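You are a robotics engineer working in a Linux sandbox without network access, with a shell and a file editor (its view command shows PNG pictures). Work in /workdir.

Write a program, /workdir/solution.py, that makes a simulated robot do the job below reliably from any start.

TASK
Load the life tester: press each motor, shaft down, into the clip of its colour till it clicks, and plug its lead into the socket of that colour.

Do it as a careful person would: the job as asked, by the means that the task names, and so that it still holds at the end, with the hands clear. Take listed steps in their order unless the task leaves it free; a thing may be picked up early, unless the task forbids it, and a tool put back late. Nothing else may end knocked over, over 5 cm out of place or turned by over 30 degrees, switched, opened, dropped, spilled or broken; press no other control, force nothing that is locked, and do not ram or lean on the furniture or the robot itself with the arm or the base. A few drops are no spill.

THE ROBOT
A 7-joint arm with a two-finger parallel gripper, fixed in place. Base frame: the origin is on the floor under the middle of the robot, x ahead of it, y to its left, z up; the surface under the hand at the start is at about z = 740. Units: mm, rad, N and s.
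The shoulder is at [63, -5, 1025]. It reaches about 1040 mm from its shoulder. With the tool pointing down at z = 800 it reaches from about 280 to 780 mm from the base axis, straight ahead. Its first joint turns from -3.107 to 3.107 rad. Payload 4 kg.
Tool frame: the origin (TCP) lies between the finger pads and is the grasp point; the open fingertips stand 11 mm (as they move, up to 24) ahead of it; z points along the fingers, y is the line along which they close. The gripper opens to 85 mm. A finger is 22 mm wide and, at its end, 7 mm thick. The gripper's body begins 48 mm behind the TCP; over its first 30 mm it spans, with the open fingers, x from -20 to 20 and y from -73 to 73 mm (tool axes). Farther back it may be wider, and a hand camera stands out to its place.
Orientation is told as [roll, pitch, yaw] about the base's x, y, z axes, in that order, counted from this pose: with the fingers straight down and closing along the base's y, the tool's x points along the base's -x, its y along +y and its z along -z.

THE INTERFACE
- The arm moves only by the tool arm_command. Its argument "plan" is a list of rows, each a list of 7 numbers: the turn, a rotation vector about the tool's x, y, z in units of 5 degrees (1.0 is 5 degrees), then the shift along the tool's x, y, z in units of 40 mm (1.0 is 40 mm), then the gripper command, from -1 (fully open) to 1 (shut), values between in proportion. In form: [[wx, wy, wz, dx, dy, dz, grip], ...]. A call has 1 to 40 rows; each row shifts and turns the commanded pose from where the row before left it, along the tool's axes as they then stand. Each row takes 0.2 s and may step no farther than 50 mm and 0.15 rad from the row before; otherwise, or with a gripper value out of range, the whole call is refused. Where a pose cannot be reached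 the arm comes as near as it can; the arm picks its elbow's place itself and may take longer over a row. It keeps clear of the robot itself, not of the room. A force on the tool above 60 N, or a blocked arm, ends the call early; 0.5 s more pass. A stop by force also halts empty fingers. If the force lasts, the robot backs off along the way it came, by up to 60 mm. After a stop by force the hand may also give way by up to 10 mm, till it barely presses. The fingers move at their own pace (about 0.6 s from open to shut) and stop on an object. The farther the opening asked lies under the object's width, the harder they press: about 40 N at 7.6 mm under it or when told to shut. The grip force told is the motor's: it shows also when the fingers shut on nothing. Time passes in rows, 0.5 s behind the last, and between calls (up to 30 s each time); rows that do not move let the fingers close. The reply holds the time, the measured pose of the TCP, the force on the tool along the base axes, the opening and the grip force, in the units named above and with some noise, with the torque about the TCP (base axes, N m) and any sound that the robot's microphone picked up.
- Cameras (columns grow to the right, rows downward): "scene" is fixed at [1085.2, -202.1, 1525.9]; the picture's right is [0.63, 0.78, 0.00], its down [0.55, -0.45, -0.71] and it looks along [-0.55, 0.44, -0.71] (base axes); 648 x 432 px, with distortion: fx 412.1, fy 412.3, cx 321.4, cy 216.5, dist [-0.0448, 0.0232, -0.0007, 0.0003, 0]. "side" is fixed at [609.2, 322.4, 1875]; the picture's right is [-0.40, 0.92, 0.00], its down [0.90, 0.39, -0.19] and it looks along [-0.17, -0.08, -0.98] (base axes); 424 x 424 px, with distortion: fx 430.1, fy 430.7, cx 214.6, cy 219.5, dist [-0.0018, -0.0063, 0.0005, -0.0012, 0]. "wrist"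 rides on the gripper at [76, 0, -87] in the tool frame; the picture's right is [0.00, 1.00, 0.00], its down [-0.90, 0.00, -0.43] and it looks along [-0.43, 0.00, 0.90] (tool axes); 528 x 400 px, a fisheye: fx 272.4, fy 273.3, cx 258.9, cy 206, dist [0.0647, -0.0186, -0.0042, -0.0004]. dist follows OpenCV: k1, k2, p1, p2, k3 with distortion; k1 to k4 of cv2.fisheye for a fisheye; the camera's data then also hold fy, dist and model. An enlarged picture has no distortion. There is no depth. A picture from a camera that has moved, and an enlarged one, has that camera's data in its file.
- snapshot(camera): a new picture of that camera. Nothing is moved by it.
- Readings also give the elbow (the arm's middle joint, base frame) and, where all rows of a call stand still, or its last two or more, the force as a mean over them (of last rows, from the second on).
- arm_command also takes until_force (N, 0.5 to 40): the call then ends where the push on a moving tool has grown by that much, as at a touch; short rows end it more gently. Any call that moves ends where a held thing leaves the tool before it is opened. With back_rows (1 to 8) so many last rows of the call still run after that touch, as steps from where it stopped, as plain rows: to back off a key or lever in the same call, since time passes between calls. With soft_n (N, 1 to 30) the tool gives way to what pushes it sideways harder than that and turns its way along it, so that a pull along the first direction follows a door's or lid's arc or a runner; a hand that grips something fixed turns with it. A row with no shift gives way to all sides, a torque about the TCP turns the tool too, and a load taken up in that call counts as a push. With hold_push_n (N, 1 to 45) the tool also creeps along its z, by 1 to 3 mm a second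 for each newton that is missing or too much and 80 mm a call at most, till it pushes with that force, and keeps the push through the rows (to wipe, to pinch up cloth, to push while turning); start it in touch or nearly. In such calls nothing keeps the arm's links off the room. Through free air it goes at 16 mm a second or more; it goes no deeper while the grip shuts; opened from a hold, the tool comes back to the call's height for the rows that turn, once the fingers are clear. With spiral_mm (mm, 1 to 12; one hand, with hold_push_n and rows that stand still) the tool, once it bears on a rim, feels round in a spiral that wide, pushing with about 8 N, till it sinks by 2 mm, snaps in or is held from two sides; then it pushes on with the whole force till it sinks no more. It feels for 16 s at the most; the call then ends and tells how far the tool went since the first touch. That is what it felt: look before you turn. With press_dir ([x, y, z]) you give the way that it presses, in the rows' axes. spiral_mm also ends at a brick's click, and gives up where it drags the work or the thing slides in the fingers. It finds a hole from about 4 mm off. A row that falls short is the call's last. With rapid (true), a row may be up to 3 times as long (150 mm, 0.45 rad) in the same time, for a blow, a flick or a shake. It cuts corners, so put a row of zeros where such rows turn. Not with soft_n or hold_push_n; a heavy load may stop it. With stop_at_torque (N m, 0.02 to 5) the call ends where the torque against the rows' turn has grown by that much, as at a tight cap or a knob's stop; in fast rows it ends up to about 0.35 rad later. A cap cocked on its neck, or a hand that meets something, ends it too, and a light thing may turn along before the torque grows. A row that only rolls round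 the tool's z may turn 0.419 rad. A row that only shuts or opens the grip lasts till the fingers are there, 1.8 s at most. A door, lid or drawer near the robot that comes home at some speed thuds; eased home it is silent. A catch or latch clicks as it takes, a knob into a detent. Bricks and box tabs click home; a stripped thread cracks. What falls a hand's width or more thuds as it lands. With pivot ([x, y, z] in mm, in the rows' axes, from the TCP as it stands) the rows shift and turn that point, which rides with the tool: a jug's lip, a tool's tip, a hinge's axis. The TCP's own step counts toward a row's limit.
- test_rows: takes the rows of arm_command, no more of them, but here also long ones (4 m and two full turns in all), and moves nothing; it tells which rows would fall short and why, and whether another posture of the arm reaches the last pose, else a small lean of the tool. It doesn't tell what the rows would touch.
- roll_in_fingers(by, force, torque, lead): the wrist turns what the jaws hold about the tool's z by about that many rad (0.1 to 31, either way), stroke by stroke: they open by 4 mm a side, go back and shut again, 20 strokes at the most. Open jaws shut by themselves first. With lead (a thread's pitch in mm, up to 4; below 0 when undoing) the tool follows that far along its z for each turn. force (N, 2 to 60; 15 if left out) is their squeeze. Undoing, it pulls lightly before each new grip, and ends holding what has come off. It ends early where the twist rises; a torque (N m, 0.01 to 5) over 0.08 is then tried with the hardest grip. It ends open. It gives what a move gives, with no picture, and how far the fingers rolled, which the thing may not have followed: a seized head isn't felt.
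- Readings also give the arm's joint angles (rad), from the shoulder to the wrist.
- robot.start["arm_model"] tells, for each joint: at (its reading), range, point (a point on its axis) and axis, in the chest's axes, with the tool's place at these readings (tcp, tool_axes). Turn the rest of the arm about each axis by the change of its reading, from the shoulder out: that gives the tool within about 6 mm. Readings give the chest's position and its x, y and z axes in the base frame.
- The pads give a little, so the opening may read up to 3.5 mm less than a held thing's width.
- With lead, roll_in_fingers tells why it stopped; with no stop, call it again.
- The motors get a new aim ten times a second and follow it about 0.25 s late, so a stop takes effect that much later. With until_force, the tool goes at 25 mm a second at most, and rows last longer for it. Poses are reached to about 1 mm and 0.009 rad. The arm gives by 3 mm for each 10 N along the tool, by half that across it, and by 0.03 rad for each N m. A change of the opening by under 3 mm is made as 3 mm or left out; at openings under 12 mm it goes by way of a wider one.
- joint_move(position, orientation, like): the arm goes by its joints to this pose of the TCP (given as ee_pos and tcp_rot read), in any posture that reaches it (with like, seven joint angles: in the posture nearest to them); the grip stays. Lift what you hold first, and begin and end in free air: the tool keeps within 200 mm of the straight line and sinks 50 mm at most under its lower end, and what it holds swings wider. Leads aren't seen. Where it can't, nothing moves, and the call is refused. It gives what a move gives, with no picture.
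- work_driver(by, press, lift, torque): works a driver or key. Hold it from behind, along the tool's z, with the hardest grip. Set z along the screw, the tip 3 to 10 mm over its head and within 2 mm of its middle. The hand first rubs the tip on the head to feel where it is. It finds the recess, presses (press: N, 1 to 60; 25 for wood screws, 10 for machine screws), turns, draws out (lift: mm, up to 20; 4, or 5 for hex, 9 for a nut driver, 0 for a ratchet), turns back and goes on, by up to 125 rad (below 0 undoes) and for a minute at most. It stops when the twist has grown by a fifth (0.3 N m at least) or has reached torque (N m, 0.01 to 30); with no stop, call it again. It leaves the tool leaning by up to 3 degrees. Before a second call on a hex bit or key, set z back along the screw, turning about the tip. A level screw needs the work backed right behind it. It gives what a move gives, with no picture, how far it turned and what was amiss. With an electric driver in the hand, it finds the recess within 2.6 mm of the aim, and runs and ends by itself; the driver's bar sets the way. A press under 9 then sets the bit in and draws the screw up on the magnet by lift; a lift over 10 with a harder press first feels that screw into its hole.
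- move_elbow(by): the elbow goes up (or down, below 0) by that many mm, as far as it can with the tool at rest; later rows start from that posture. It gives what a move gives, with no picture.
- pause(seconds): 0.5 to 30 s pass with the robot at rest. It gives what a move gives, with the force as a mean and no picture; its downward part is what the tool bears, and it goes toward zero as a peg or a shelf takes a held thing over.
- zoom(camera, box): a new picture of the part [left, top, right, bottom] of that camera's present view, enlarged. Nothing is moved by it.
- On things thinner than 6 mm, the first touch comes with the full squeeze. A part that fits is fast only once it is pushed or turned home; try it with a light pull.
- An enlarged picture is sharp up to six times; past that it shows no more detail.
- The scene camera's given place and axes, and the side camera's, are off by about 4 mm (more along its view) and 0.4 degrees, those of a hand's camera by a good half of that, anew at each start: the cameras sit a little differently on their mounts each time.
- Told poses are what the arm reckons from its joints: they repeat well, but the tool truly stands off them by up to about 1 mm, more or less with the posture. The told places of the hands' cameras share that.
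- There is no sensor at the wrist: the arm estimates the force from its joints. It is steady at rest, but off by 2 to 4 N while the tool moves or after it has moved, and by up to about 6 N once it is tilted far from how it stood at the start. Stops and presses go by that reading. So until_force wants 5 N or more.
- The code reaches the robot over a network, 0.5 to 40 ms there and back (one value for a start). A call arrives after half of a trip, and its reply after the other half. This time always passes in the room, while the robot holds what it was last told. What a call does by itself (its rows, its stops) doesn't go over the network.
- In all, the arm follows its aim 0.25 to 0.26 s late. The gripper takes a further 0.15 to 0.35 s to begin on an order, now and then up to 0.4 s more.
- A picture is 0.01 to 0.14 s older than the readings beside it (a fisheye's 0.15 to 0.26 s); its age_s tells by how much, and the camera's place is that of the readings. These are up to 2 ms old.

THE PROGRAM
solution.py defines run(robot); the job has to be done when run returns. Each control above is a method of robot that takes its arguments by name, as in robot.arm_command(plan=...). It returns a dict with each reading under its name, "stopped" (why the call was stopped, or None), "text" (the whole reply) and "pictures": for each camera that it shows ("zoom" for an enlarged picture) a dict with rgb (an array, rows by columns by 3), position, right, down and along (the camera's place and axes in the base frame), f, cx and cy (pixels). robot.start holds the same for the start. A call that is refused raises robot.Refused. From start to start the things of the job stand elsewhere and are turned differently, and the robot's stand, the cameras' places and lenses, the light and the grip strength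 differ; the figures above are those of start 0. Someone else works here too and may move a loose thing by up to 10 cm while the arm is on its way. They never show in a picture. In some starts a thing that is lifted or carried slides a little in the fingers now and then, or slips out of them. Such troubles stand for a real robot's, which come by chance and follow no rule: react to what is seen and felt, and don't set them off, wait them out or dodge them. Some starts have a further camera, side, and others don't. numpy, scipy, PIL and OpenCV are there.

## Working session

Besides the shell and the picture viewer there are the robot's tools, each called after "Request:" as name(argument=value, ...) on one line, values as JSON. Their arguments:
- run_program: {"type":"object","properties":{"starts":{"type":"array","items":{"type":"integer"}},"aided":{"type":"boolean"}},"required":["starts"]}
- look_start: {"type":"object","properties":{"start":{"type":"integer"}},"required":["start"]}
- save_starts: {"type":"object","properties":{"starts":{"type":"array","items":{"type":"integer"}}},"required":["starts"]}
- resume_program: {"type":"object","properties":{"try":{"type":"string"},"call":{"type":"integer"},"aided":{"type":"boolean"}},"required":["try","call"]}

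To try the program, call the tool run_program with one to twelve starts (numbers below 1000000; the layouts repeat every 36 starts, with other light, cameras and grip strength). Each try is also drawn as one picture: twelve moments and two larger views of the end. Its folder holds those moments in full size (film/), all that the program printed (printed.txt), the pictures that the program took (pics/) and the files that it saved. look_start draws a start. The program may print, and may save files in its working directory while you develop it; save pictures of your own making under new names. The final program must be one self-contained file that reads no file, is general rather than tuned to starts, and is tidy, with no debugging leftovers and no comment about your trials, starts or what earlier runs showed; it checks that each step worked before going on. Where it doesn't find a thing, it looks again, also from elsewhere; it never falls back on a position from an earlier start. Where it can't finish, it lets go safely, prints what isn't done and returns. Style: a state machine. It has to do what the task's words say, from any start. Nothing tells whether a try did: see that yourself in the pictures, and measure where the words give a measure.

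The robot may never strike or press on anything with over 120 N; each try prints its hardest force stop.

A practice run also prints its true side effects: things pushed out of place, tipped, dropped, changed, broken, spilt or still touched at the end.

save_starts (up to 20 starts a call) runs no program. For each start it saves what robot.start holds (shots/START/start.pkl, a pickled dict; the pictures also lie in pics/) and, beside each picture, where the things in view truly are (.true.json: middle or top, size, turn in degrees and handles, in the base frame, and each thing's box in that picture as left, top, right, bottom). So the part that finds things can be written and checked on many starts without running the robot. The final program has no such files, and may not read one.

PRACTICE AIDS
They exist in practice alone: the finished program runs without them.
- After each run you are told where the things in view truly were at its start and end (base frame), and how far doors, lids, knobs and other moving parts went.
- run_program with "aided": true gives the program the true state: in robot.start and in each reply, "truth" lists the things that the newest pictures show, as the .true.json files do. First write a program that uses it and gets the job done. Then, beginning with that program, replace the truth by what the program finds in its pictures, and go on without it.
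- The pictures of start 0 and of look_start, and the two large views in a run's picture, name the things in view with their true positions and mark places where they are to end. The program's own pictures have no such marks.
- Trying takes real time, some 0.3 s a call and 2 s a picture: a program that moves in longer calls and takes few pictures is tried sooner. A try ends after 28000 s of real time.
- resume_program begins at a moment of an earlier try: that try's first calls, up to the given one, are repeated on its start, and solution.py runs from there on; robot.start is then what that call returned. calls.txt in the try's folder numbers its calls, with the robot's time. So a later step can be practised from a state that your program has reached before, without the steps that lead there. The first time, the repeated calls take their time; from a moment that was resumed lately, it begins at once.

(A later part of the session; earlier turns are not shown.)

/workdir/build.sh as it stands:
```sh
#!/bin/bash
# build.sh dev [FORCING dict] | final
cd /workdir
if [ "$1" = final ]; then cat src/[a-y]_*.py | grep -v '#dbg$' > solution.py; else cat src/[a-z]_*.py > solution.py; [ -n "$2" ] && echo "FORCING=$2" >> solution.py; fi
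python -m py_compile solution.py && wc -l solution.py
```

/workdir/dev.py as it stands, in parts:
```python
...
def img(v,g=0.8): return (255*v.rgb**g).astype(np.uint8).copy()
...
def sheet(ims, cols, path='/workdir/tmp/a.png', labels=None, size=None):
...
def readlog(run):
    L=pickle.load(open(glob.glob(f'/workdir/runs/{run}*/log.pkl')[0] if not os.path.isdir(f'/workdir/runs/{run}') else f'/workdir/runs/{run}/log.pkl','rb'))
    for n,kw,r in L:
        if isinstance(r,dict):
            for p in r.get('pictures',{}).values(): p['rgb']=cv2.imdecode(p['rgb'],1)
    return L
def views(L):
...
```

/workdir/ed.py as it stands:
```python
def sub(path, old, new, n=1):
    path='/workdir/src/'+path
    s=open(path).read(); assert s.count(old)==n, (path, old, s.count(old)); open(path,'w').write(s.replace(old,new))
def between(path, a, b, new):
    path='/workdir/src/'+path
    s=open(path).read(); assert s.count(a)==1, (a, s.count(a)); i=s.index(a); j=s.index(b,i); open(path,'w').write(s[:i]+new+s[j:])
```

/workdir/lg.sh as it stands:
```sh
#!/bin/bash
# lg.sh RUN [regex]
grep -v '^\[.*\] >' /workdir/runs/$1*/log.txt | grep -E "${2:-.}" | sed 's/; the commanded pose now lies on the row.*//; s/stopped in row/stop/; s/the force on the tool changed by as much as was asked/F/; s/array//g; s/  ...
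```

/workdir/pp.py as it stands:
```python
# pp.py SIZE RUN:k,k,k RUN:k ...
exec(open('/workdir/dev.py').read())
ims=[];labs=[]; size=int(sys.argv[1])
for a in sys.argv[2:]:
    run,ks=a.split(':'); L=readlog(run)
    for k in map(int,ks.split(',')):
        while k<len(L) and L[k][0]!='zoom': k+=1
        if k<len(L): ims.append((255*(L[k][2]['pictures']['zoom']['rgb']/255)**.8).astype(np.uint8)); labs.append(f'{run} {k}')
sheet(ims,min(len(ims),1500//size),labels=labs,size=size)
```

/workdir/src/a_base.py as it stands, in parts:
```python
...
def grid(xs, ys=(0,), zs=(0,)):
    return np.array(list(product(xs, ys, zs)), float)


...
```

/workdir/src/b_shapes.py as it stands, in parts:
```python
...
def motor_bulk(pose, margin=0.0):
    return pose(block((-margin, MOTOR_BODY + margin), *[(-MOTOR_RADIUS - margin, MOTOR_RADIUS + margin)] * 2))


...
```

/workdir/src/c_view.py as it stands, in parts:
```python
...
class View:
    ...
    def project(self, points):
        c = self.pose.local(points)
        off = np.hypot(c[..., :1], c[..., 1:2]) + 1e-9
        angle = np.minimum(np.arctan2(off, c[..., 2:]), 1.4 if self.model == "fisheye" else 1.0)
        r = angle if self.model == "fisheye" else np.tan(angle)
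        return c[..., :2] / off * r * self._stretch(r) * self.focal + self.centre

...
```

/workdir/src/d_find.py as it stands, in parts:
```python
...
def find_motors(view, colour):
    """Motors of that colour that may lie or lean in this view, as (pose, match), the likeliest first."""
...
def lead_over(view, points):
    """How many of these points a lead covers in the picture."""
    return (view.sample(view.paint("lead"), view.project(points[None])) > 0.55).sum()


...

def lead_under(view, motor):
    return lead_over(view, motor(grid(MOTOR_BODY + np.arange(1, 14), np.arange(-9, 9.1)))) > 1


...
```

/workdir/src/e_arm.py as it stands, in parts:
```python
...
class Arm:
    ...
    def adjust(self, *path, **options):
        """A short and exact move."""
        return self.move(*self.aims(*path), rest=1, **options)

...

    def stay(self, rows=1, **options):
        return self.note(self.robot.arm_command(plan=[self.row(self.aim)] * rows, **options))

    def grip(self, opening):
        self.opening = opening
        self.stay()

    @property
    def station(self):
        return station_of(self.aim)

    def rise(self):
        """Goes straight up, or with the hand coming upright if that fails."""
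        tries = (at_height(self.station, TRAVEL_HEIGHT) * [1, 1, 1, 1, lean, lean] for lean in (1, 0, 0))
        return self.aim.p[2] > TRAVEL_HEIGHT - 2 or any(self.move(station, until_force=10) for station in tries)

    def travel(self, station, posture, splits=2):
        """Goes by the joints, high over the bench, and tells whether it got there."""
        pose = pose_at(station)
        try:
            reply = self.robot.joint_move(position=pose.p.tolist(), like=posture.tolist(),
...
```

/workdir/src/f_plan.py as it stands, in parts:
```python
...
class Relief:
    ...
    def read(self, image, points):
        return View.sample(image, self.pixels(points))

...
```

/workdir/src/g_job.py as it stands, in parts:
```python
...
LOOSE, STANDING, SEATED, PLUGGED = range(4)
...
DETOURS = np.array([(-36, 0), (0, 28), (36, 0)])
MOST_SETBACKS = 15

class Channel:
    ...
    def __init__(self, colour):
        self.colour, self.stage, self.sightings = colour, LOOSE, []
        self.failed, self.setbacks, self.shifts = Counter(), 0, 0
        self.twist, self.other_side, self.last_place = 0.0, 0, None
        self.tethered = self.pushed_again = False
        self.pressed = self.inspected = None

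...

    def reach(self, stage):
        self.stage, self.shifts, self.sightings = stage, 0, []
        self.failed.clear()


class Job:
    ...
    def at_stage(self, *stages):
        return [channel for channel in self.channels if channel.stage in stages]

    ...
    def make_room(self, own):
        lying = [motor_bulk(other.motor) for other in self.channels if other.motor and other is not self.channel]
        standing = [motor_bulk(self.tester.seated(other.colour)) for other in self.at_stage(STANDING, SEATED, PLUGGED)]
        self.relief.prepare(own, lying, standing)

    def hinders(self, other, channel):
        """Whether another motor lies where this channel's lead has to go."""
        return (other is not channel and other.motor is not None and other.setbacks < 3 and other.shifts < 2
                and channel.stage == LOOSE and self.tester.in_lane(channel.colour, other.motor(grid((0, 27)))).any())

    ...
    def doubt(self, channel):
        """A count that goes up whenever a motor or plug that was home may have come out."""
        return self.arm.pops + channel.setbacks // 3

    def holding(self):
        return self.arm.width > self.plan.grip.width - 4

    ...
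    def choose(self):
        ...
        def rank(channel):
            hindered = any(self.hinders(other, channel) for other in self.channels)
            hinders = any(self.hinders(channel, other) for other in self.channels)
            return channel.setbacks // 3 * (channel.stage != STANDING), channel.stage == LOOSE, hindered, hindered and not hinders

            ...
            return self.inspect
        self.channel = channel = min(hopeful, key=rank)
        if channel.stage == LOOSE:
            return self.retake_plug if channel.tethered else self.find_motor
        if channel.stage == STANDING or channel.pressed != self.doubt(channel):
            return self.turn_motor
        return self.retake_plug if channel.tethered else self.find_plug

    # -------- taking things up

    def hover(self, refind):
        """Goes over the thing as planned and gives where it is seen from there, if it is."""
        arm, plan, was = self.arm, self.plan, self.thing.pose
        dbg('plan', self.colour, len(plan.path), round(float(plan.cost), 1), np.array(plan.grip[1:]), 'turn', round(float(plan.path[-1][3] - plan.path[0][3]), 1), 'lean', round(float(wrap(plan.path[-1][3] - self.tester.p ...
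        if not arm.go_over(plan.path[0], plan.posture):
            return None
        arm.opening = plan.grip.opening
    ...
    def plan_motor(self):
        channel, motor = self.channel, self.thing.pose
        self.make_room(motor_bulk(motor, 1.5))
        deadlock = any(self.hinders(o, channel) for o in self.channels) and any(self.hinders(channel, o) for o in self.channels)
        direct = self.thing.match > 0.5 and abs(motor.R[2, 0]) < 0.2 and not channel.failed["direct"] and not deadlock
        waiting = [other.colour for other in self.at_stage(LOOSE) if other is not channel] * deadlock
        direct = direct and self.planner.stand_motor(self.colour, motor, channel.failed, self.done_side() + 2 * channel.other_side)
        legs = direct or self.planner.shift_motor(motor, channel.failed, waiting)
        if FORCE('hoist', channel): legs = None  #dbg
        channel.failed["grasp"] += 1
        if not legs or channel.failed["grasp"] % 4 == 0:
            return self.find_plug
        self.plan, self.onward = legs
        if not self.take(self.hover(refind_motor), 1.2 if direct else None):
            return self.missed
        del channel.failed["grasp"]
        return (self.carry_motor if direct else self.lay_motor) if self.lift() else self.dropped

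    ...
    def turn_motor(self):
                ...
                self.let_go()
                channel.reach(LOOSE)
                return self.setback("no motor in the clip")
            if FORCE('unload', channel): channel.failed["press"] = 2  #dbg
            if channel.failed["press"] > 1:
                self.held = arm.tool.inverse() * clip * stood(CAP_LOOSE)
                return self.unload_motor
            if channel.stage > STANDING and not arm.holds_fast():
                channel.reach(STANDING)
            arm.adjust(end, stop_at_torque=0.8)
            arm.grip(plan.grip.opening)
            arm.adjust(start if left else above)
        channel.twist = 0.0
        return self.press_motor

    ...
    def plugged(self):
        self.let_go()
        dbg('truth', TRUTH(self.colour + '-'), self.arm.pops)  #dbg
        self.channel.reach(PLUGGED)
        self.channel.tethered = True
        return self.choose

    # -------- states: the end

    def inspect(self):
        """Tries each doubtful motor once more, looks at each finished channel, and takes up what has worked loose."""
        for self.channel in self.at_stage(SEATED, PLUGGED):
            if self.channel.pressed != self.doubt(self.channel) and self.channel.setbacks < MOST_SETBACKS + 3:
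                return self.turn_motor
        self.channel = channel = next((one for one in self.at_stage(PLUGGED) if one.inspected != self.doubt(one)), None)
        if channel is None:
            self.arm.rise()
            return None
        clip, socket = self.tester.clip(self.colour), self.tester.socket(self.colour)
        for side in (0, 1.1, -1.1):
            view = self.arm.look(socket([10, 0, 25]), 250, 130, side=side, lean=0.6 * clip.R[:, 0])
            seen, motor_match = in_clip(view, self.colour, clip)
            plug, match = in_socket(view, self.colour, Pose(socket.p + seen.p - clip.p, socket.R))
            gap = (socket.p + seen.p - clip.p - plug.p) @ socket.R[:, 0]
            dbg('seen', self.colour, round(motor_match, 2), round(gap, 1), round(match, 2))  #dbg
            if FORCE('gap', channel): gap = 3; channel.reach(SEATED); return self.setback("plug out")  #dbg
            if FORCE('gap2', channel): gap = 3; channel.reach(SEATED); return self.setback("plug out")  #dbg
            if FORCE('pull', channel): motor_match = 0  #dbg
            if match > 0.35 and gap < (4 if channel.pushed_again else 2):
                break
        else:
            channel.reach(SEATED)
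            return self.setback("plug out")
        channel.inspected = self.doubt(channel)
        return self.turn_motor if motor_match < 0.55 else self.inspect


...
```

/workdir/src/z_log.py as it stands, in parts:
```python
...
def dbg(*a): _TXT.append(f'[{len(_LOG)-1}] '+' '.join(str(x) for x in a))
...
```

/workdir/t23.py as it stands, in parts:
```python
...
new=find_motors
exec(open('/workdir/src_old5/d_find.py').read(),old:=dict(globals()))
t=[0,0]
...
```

```bash
cd /workdir && awk -F'[][]' '($2>=108 && $2<=146) || ($2>=759 && $2<=775)' runs/037_start17/log.txt | sed 's/array//g; s/  */ /g; s/; the commanded pose now lies.*//; s/the force on the tool changed by as much as was asked/F/' | cut -c1-110 | grep -vE 'push \[|eased|> choose' | head -50; python pp.py 370 037_start17:95,110,147,636,759,873,1013,1089
```

```text
[110] motor blue [485.2 216.1 752.3] None
[116] motor blue [715.5 12.6 752.3] None
[119] > search_motor
[128] > find_motor
[131] motor blue [644.9 194.7 752.3] (([653.8, 193.5, 766.1]), 0.54)
[131] > plan_motor
[131] plan blue 5 3.1 [32. 33. 6. 0. -0.2 0. ] turn 0.0 lean -0.72
[134] hover [-0.5 -0.1 1.1] 767.2 pitch 0.66 roll -0.04 0.58
[136] down [-0.1 -0.1 -0.2] [-1.7 -0.6 0.1]
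[137] width 24.4
[140] REFUSED joint_move it found no way there; nothing moved
[142] ! heard: pop
[143] > lay_motor
[145] ! stopped in row 2: F
[759] motor black [487.3 259.8 752.3] (([496. , 276.3, 752.6]), 0.55)
[759] > plan_motor
[759] lead side -0.41 1.0
[759] plan black 5 0.9 [38. 25. 6. 3.1 0. 0.4] turn 0.0 lean 3.13
[762] hover [ 0.5 0. -2.1] 750.6 pitch -0.03 roll -0.0 0.57
[764] down [-0.1 0.3 -0. ] [-0.2 -0.9 3.1]
[765] width 24.9
[766] ! stopped in row 6: F
[766] > dropped
[768] ! stopped in row 7: F
[769] ! stopped in row 1: F
[771] SETBACK black dropped 38.5
[771] > find_motor
[775] motor black [487.4 268.8 752.3] (([493.7, 276.9, 765.4]), 0.47)
[775] > plan_motor
[775] plan black 5 0.4 [38. 25. 6. 3.1 0. -0.4] turn 0.0 lean -3.09
```

View /workdir/tmp/a.png

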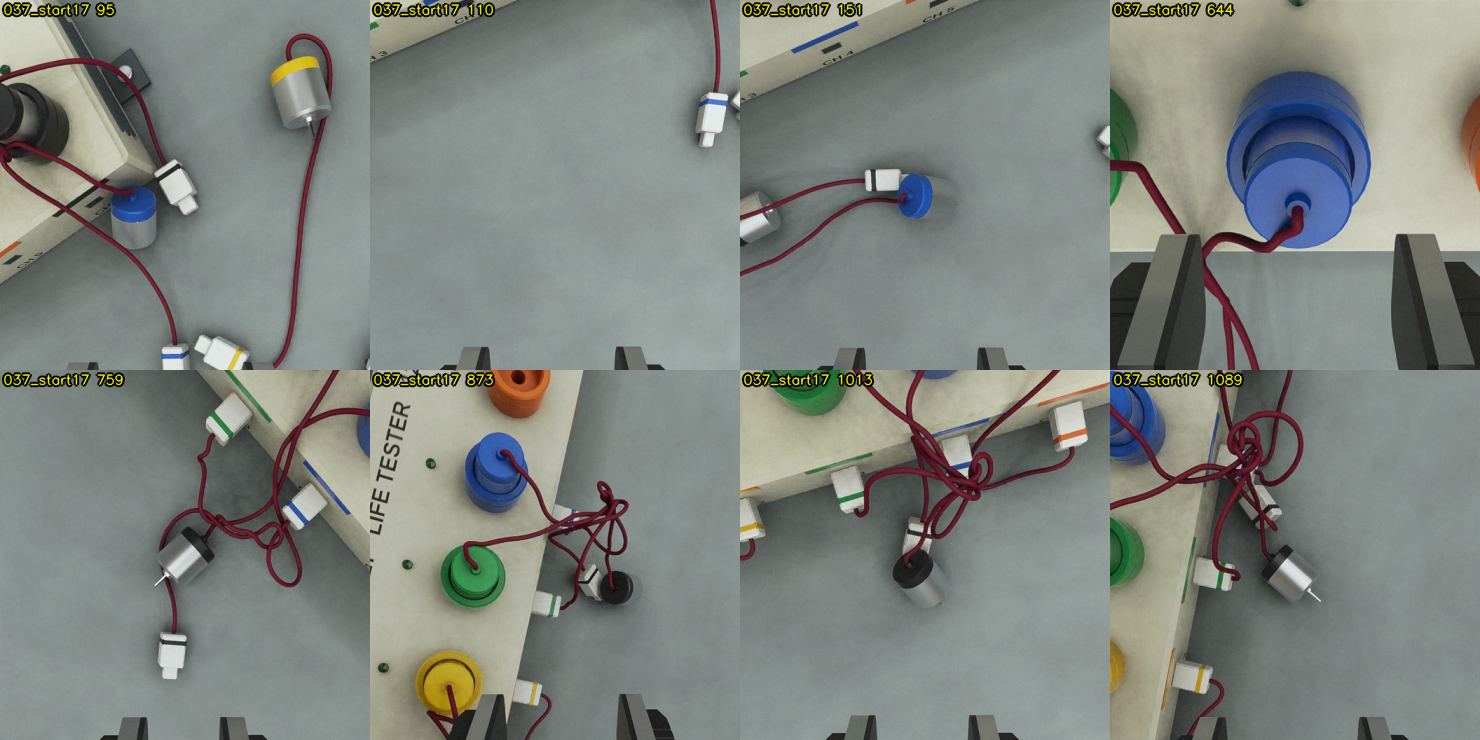

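```bash
cd /workdir && awk -F'[][]' '($2>=24 && $2<=62)' runs/037_start17/log.txt | sed 's/array//g; s/  */ /g; s/; the commanded pose now lies.*//; s/the force on the tool changed by as much as was asked/F/' | cut -c1-110 | grep -vE 'push \[|eased|> choose' | head -30; python pp.py 490 037_start17:12,27,42,46,49,60
```

```text
[24] > find_motor
[27] motor black [693.7 36.2 752.3] (([702.1, 28.6, 752.2]), 0.53)
[27] > plan_motor
[27] lead side 0.47 -1.0
[27] plan black 5 0.9 [32 25 6 0 0 0] turn 0.0 lean -1.47
[30] hover [-0.5 -0.6 2.4] 754.7 pitch -0.01 roll -0.0 0.37
[32] down [ 0.1 -0.4 1. ] [-2.1 -0.8 3.5]
[33] width 25.3
[37] > lay_motor
[39] ! stopped in row 2: F
[42] > moved_aside
[42] > find_motor
[46] motor black [514.3 172.4 752.3] (([513.1, 183.9, 752.2]), 0.58)
[46] > plan_motor
[46] lead side -0.55 -1.0
[46] plan black 5 1.7 [32. 16. 8.8 0. 0. 0.6] turn 0.0 lean 1.21
[49] hover [-0. -0.3 0.3] 752.5 pitch 0.02 roll -0.0 0.6
[51] down [-0.1 0.3 0.7] [-1.4 0.1 0.5]
[52] width 24.9
[56] > carry_motor
[59] > stand_motor
[60] in_fingers [9.7 6.2] [8.7 4.4] [11.2 -0. 10.5] 1.0
[60] reach 15.9
[60] stand clip [-0.3 0.4 1.1] 0.94
[60] can [7.3] [5.1]
```

View /workdir/tmp/a.png

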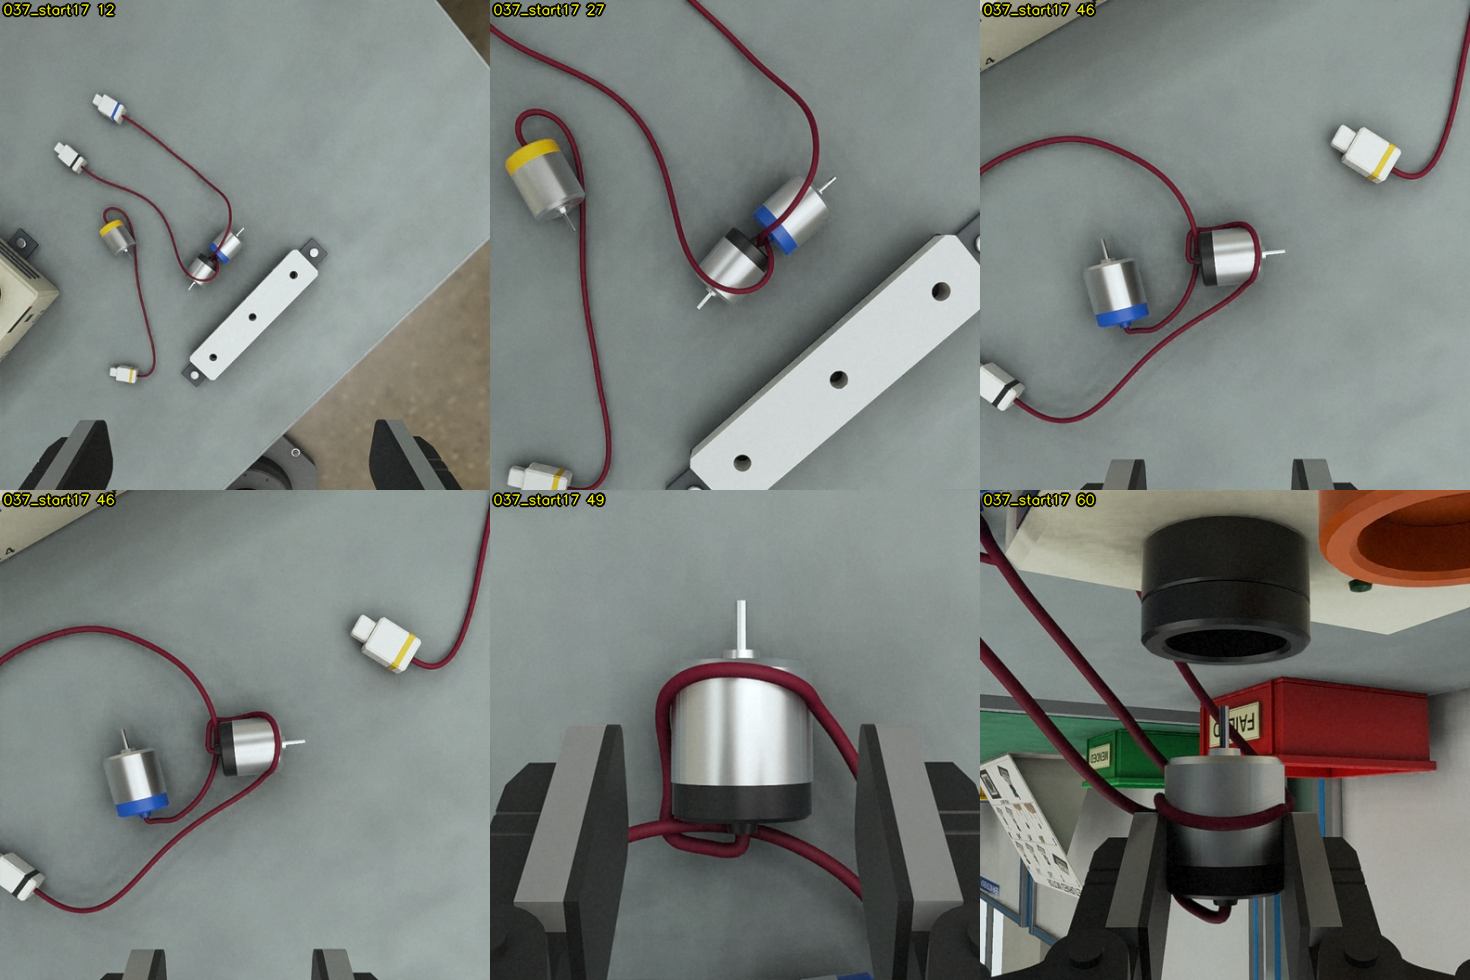

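```bash
cd /workdir && cat > t25.py <<'E'
exec(open('/workdir/dev.py').read())
ims=[];labs=[];N=0;counts=[]
for d in sorted(sum((glob.glob(f'runs/{r}*') for r in sys.argv[1:]),[])):
    run=os.path.basename(d)
    L=readlog(run); txt=open(f'runs/{run}/log.txt').read().split('\n')
    V={v.k:v for v in views(L)}
    for i,t in enumerate(txt):
        m=re.match(r'\[(\d+)\] motor (\w+) .*\(array\(\[(.*?)\]\), ([\d.]+)',t)
        if not m or 'plan_motor' not in txt[i+1]: continue
        k,col=int(m[1]),m[2]; v=V[k]; N+=1
        if run=='037_start17' and k>200: continue
        p=np.array([float(x) for x in m[3].split(',')])
        F=[f for f in find_motors(v,col) if np.linalg.norm(f[0].p-p)<10]
        if not F: continue
        pose=F[0][0]
        n=lead_over(v,pose(grid(np.arange(7,26),np.arange(-9,9.1),[9])))
        counts.append(n)
        if n>5:
            u=v.project(pose([10,0,0])); ims.append(cv2.resize(cv2.getRectSubPix(img(v),(300,300),tuple(map(float,u))),(240,240))); labs.append(f'{run} {k} n{n}')
print(N,sorted(counts)[-25:])
sheet(ims,6,labels=labs)
E
python t25.py 035 036 037
```

```text
205 [np.int64(0), np.int64(0), np.int64(0), np.int64(0), np.int64(0), np.int64(0), np.int64(0), np.int64(0), np.int64(0), np.int64(4), np.int64(4), np.int64(13), np.int64(17), np.int64(21), np.int64(22), np.int64(27), np.int64(28), np.int64(31), np.int64(32), np.int64(33), np.int64(33), np.int64(38), np.int64(42), np.int64(43), np.int64(50)]
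```

View /workdir/tmp/a.png

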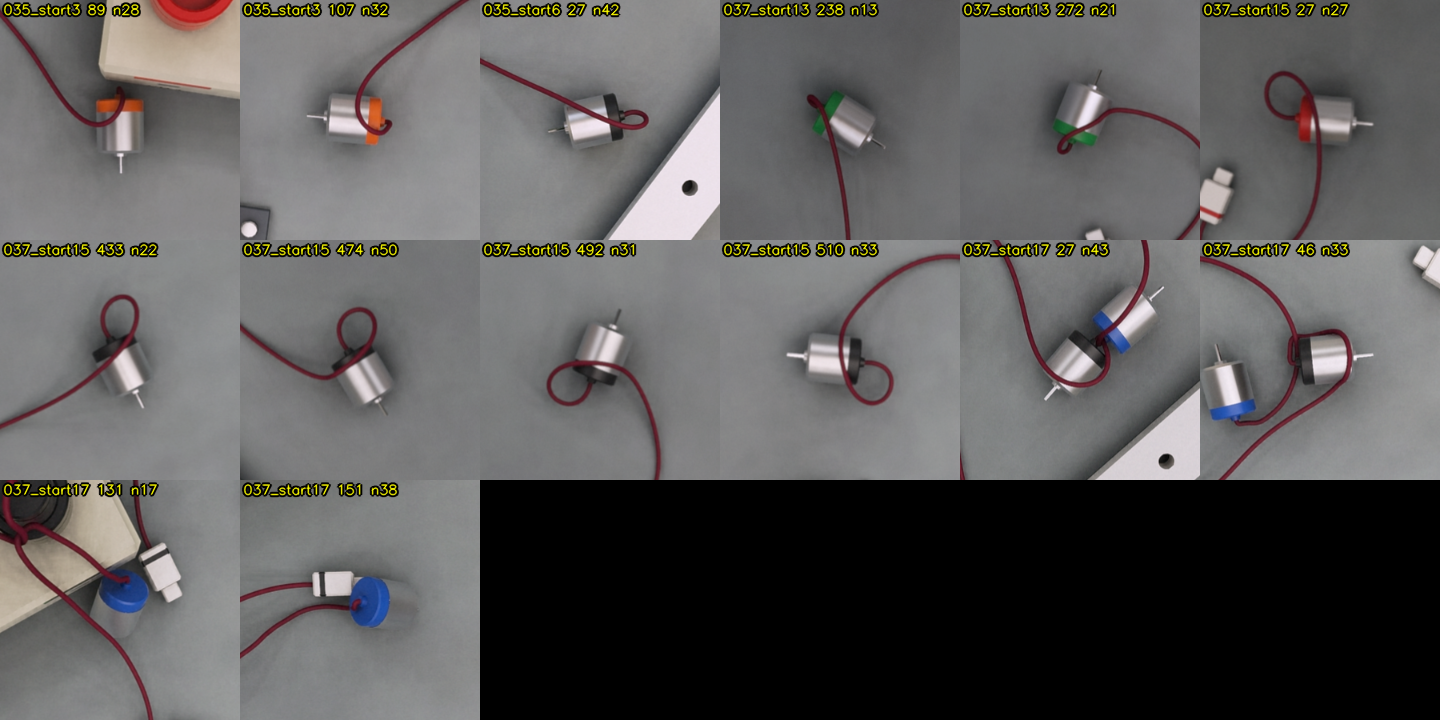

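```bash
cd /workdir && ./lg.sh 037_start15 'SETBACK|black|pop|thud' 100 | sed -n 1,60p | awk -F'[][]' '$2>=430' | head -40; grep -h -B1 -A1 "> hoist_motor" runs/03[5-7]*/log.txt | grep -c hoist; for d in runs/03[5-7]*; do grep -H "> hoist_motor" $d/log.txt | sed 's/runs.//; s/.log.txt//; s/> hoist_motor//' ; done | tr '\n' ' '
```

```text
[433] motor black [239.8 -556.5 752.3] (([239.4, -564.7, 752.6]), 0.43)
[433] plan black 5 0.8 [38. 25. 6. 0. 0. -0.4] turn 0.0 lean 0.08
[453] motor black [194.7 -514.7 752.3] (([183.7, -520.5, 752.4]), 0.45)
[453] plan black 5 0.4 [38 25 6 0 0 0] turn 0.0 lean -1.63
[467] SETBACK black moved again 37.7
[471] motor black [261.2 -446. 752.3] (([277.8, -441.9, 752.3]), 0.33)
[474] motor black [269.7 -450.7 752.3] (([277.7, -441.6, 752.3]), 0.35)
[474] plan black 5 0.4 [38 33 6 0 0 0] turn 0.0 lean 1.61
[488] SETBACK black moved again 38.4
[492] motor black [224.3 -522. 752.3] (([235.9, -515.6, 752.2]), 0.47)
[492] plan black 5 0.4 [38 33 6 0 0 0] turn 0.0 lean 1.27
[506] SETBACK black moved again 38.4
[510] motor black [175.5 -500. 752.3] (([163.3, -502.1, 752.5]), 0.54)
[510] plan black 5 0.9 [32. 16. 8.8 0. 0. 0.7] turn 0.0 lean -2.12
[532] SETBACK black dropped 31.6
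[536] motor black [399.3 -321.1 752.3] (([379. , -300.9, 752.3]), 0.29)
[539] motor black [390.5 -304.3 752.3] (([378.9, -301.6, 752.3]), 0.3)
[542] motor black [390.5 -304.8 752.3] (([378.9, -301.5, 752.3]), 0.28)
[545] motor black [390.5 -304.6 752.3] (([378.9, -301.5, 752.3]), 0.28)
[569] SETBACK black not found
[572] plug black (([-87. , -23. , -61.6]), 0.95, 1.04) 0.85
[575] plug black (([-84.2, -24.4, -62.1]), 0.95, -1.47) 0.9
[575] plan black 5 0.7 [21. 0. 3. 0. 0. -0.4] turn 0.0 lean 0.95
[589] SETBACK black moved again 20.7
[593] motor black [219.6 -543. 752.3] None
[599] motor black [301. -377.9 752.3] (([296.6, -388.7, 752.2]), 0.59)
[599] plan black 5 0.5 [38. 16. 8.8 0. 0. 0.7] turn 0.0 lean -1.17
[641] plug black (([-134.2, -5.6, -62.4]), -1.74, -1.01) 0.93
[641] plan black 7 0.4 [27. -5. 3.2 3.1 0. 0. ] turn -1.4 lean 0.0
[648] SETBACK black missed 26.9
[652] plug black (([-135. , -6.5, -63.5]), -1.79, 1.56) 0.78
[652] plan black 7 1.2 [27. -5. 3.2 3.1 0. -0.2] turn -1.4 lean 0.0
[659] SETBACK black missed 26.9
[663] plug black (([-135.9, -4.8, -63.6]), -1.78, -1.56) 0.92
[663] plan black 6 0.5 [27 0 3 0 0 0] turn 1.8 lean -0.0
[678] plug black (([-159.8, 9.4, -61.3]), -0.92, -0.93) 0.91
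[678] plan black 7 1.9 [27. -5. 3.2 3.1 0. -0.4] turn -2.2 lean 0.0
[717] seen black 0.54 1.0 0.77
9
035_start11:[182]  035_start7:[198]  035_start8:[671]  037_start15:[33]  037_start15:[575]  037_start17:[230]  037_start17:[302]  037_start17:[873]  037_start17:[898]  
```

```bash
cd /workdir && python pp.py 300 037_start15:27,30,48,51,536,593,599,602 035_start11:182,200 | head; ./lg.sh 037_start15 'motor red|hoist|SETB' | head -5
```

```text
[27] motor red [853.8 -252.4 752.3] (([857.2, -241.9, 752.5]), 0.6)
[53] motor red [675.8 60.3 752.3] None
[59] motor red [593.9 -119.7 752.3] (([603. , -113.1, 752.3]), 0.7)
[73] SETBACK red moved again 38.4
[77] motor red [513.5 -100.3 752.3] (([517.3, -114.4, 752.2]), 0.68)
```

View /workdir/tmp/a.png

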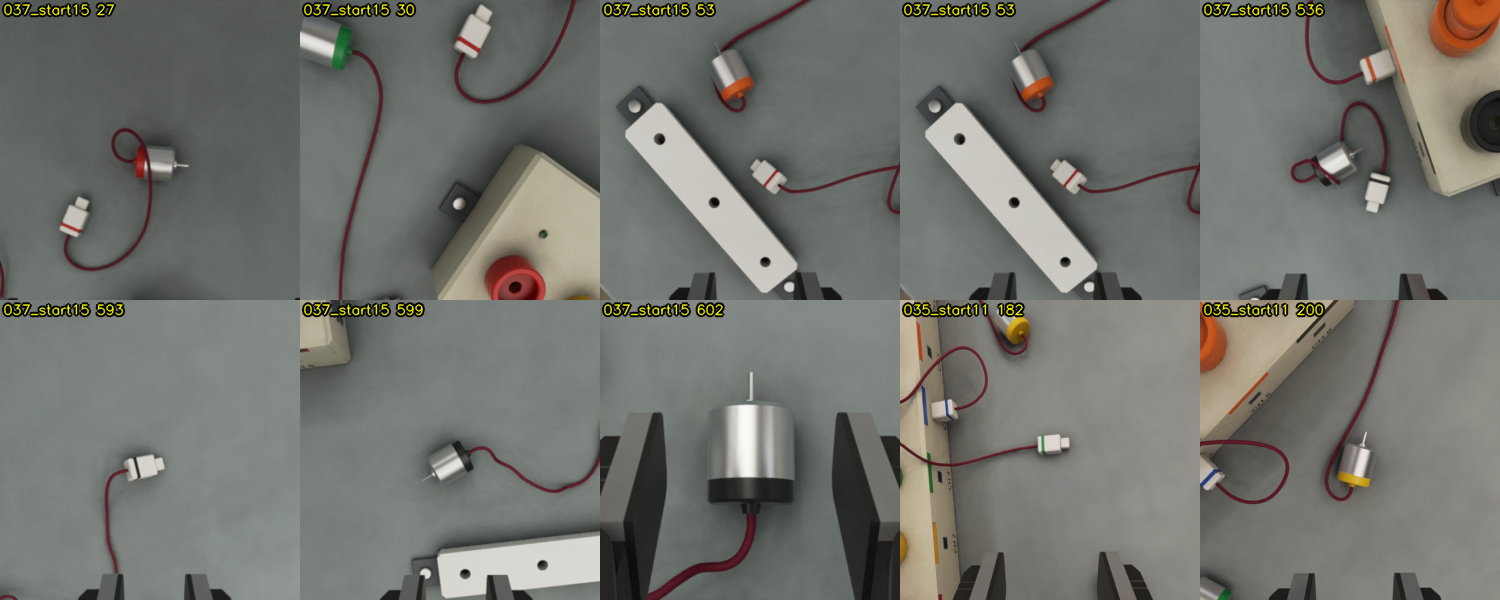

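```bash
cd /workdir && python - <<'E'
exec(open('ed.py').read())
d,e,g='d_find.py','e_arm.py','g_job.py'
sub(d,'def lead_under(','''def lead_across(view, motor):
    return lead_over(view, motor(grid(np.arange(7, 26), np.arange(-9, 9.1), [9]))) > 8


def lead_under(''')
sub(g,'MOST_SETBACKS = 15','MOST_SETBACKS = 24')
sub(g,'self.failed, self.setbacks, self.shifts = Counter(), 0, 0','self.failed, self.setbacks, self.forgiven, self.shifts = Counter(), 0, 0, 0')
sub(g,'''    def reach(self, stage):''','''    @property
    def stalled(self):
        """How many rounds of setbacks it has had since a channel was last finished."""
        return (self.setbacks - self.forgiven) // 3

    def reach(self, stage):''')
sub(g,'other.motor is not None and other.setbacks < 3 and','other.motor is not None and not other.stalled and')
sub(g,'''    def holding(self):''','''    def doubtful(self, channel):
        return channel.stage >= SEATED and channel.pressed != self.doubt(channel)

    def holding(self):''')
between(g,'''            return channel.setbacks // 3 * (''','''    # -------- taking things up''','''            return channel.stalled, channel.stage == LOOSE, hindered, hindered and not hinders

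        hopeful = [channel for channel in self.channels if channel.setbacks < MOST_SETBACKS]
        for self.channel in hopeful:
            if self.channel.stage == STANDING or self.doubtful(self.channel):
                return self.turn_motor
        self.channel = channel = min((one for one in hopeful if one.stage != PLUGGED), key=rank, default=None)
        if channel is None:
            return self.inspect
        if channel.tethered:
            return self.retake_plug
        return self.find_motor if channel.stage == LOOSE else self.find_plug

''')
between(g,'''        direct = self.thing.match > 0.5''','''        waiting = ''','''        direct = self.thing.match > 0.5 - 0.07 * channel.shifts and abs(motor.R[2, 0]) < 0.2
        direct = direct and not channel.failed["direct"] and not deadlock
''')
sub(g,'''        channel, motor = self.channel, self.thing.pose
        self.make_room(motor_bulk(motor, 1.5))
''','''        """Takes a motor by its cap where that can be done, else in any way to lay it in the open.

        One that a lead lies across is lifted by its plug, which undoes the loop.
        """
        channel, motor = self.channel, self.thing.pose
        channel.failed["across"] += lead_across(self.thing.view, motor)
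        if lead_across(self.thing.view, motor) and channel.failed["across"] % 3:
            dbg('LEAD ACROSS')  #dbg
            return self.find_plug
        self.make_room(motor_bulk(motor, 1.5))
''')
sub(g,'''        del channel.failed["grasp"]
''','')
sub(g,'''                channel.reach(STANDING)
            arm.adjust(end''','''                channel.reach(STANDING)
                channel.setbacks += 1
            arm.adjust(end''')
sub(g,'''        self.channel.tethered = True
''','''        self.channel.tethered = True
        for channel in self.channels:
            channel.forgiven = channel.setbacks
''')
between(g,'''        """Tries each doubtful motor once more''','''        self.channel = channel = next((one for one in self.at_stage(PLUGGED)''','''        """Looks at each finished channel, and takes up what has worked loose."""
''')
sub(g,'''        return self.turn_motor if motor_match < 0.55 else self.inspect''','''        return self.turn_motor if motor_match < 0.55 else self.choose''')
E
sed -n '/^    def inspect/,$p' src/g_job.py | head -28; awk -F'[][]' '$2>=478' runs/037_start14/log.txt | sed 's/array//g; s/  */ /g; s/; the commanded pose now lies.*//; s/the force on the tool changed by as much as was asked/F/' | cut -c1-110 | grep -vE '> choose|> insp' | tail -22; ./lg.sh 037_start14 'entered|push|eased|insert sock' | head -12;  ./lg.sh 037_start20 'seen'
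```

```text
    def inspect(self):
        """Looks at each finished channel, and takes up what has worked loose."""
        self.channel = channel = next((one for one in self.at_stage(PLUGGED) if one.inspected != self.doubt(one)), None)
        if channel is None:
            self.arm.rise()
            return None
        clip, socket = self.tester.clip(self.colour), self.tester.socket(self.colour)
        for side in (0, 1.1, -1.1):
            view = self.arm.look(socket([10, 0, 25]), 250, 130, side=side, lean=0.6 * clip.R[:, 0])
            seen, motor_match = in_clip(view, self.colour, clip)
            plug, match = in_socket(view, self.colour, Pose(socket.p + seen.p - clip.p, socket.R))
            gap = (socket.p + seen.p - clip.p - plug.p) @ socket.R[:, 0]
            dbg('seen', self.colour, round(motor_match, 2), round(gap, 1), round(match, 2))  #dbg
            if FORCE('gap', channel): gap = 3; channel.reach(SEATED); return self.setback("plug out")  #dbg
            if FORCE('gap2', channel): gap = 3; channel.reach(SEATED); return self.setback("plug out")  #dbg
            if FORCE('pull', channel): motor_match = 0  #dbg
            if match > 0.35 and gap < (4 if channel.pushed_again else 2):
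                break
        else:
            channel.reach(SEATED)
            return self.setback("plug out")
        channel.inspected = self.doubt(channel)
        return self.turn_motor if motor_match < 0.55 else self.choose


def run(robot):
    job = Job(robot)
    state = job.find_tester
[480] seen red 0.79 2.5 0.66
[480] SETBACK red plug out 26.9
[480] > retake_plug
[480] plan red 7 1.4 [27. -5. 3.2 3.1 0. 0. ] turn 0.0 lean 0.0
[483] hover [-1.2 -2. 0. ] 767.5 pitch -0.0 roll 0.0 0.63
[485] down [0.2 0.1 0.4] [-1.5 -1.1 -0.5]
[486] width 14.7
[487] ! stopped in row 12: F
[487] push [544.8 -45.2 789.6] [-2.3 -0.1 1.9] False
[501] push [548.4 -45.2 790. ] [-42.9 -6.8 12.3] False
[505] eased [545.8 -45. 788.7] [-7.9 -1.1 2.7] False
[505] > plugged
[507] truth [([552.0, -45.0, 767.0], -88.0)] 0
[511] seen red 0.75 2.0 0.65
[62] push [599.8 -355.4 853.5] [-7.2 5.5 30. ] True
[62] push [599.8 -355.4 853.5] [-7.2 5.5 30. ] True
[66] eased [599.9 -355.5 853.6] [0.9 1.3 4.8] True
[83] insert socket [-0.6 0.4 -0.3] 0.99 lead False
[86] entered [2.1 -0.3 0.3] [-1.3 -0.2 -2.1]
[86] entered [2.1 -0.3 0.3] [-1.3 -0.2 -2.1]
[87] push [545.1 -355.1 788.4] [-4.4 2.3 1.2] True
[87] push [545.1 -355.1 788.4] [-4.4 2.3 1.2] True
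[87] eased [545.1 -355.1 788.4] [-4.4 2.3 1.2] True
[128] push [599.4 -293.1 853.9] [-1.4 0.3 2.7] True
[128] push [599.4 -293.1 853.9] [-1.4 0.3 2.7] True
[128] eased [599.4 -293.1 853.9] [-1.4 0.3 2.7] True
[603] seen black 0.72 0.5 0.7
[606] seen orange 0.73 0.5 0.74
[609] seen blue 0.77 1.8 0.7
[612] seen green 0.71 0.5 0.69
[615] seen yellow 0.71 0.5 0.78
[618] seen red 0.8 0.8 0.75
```

```bash
cd /workdir && ./build.sh dev
```

```text
1948 solution.py
```

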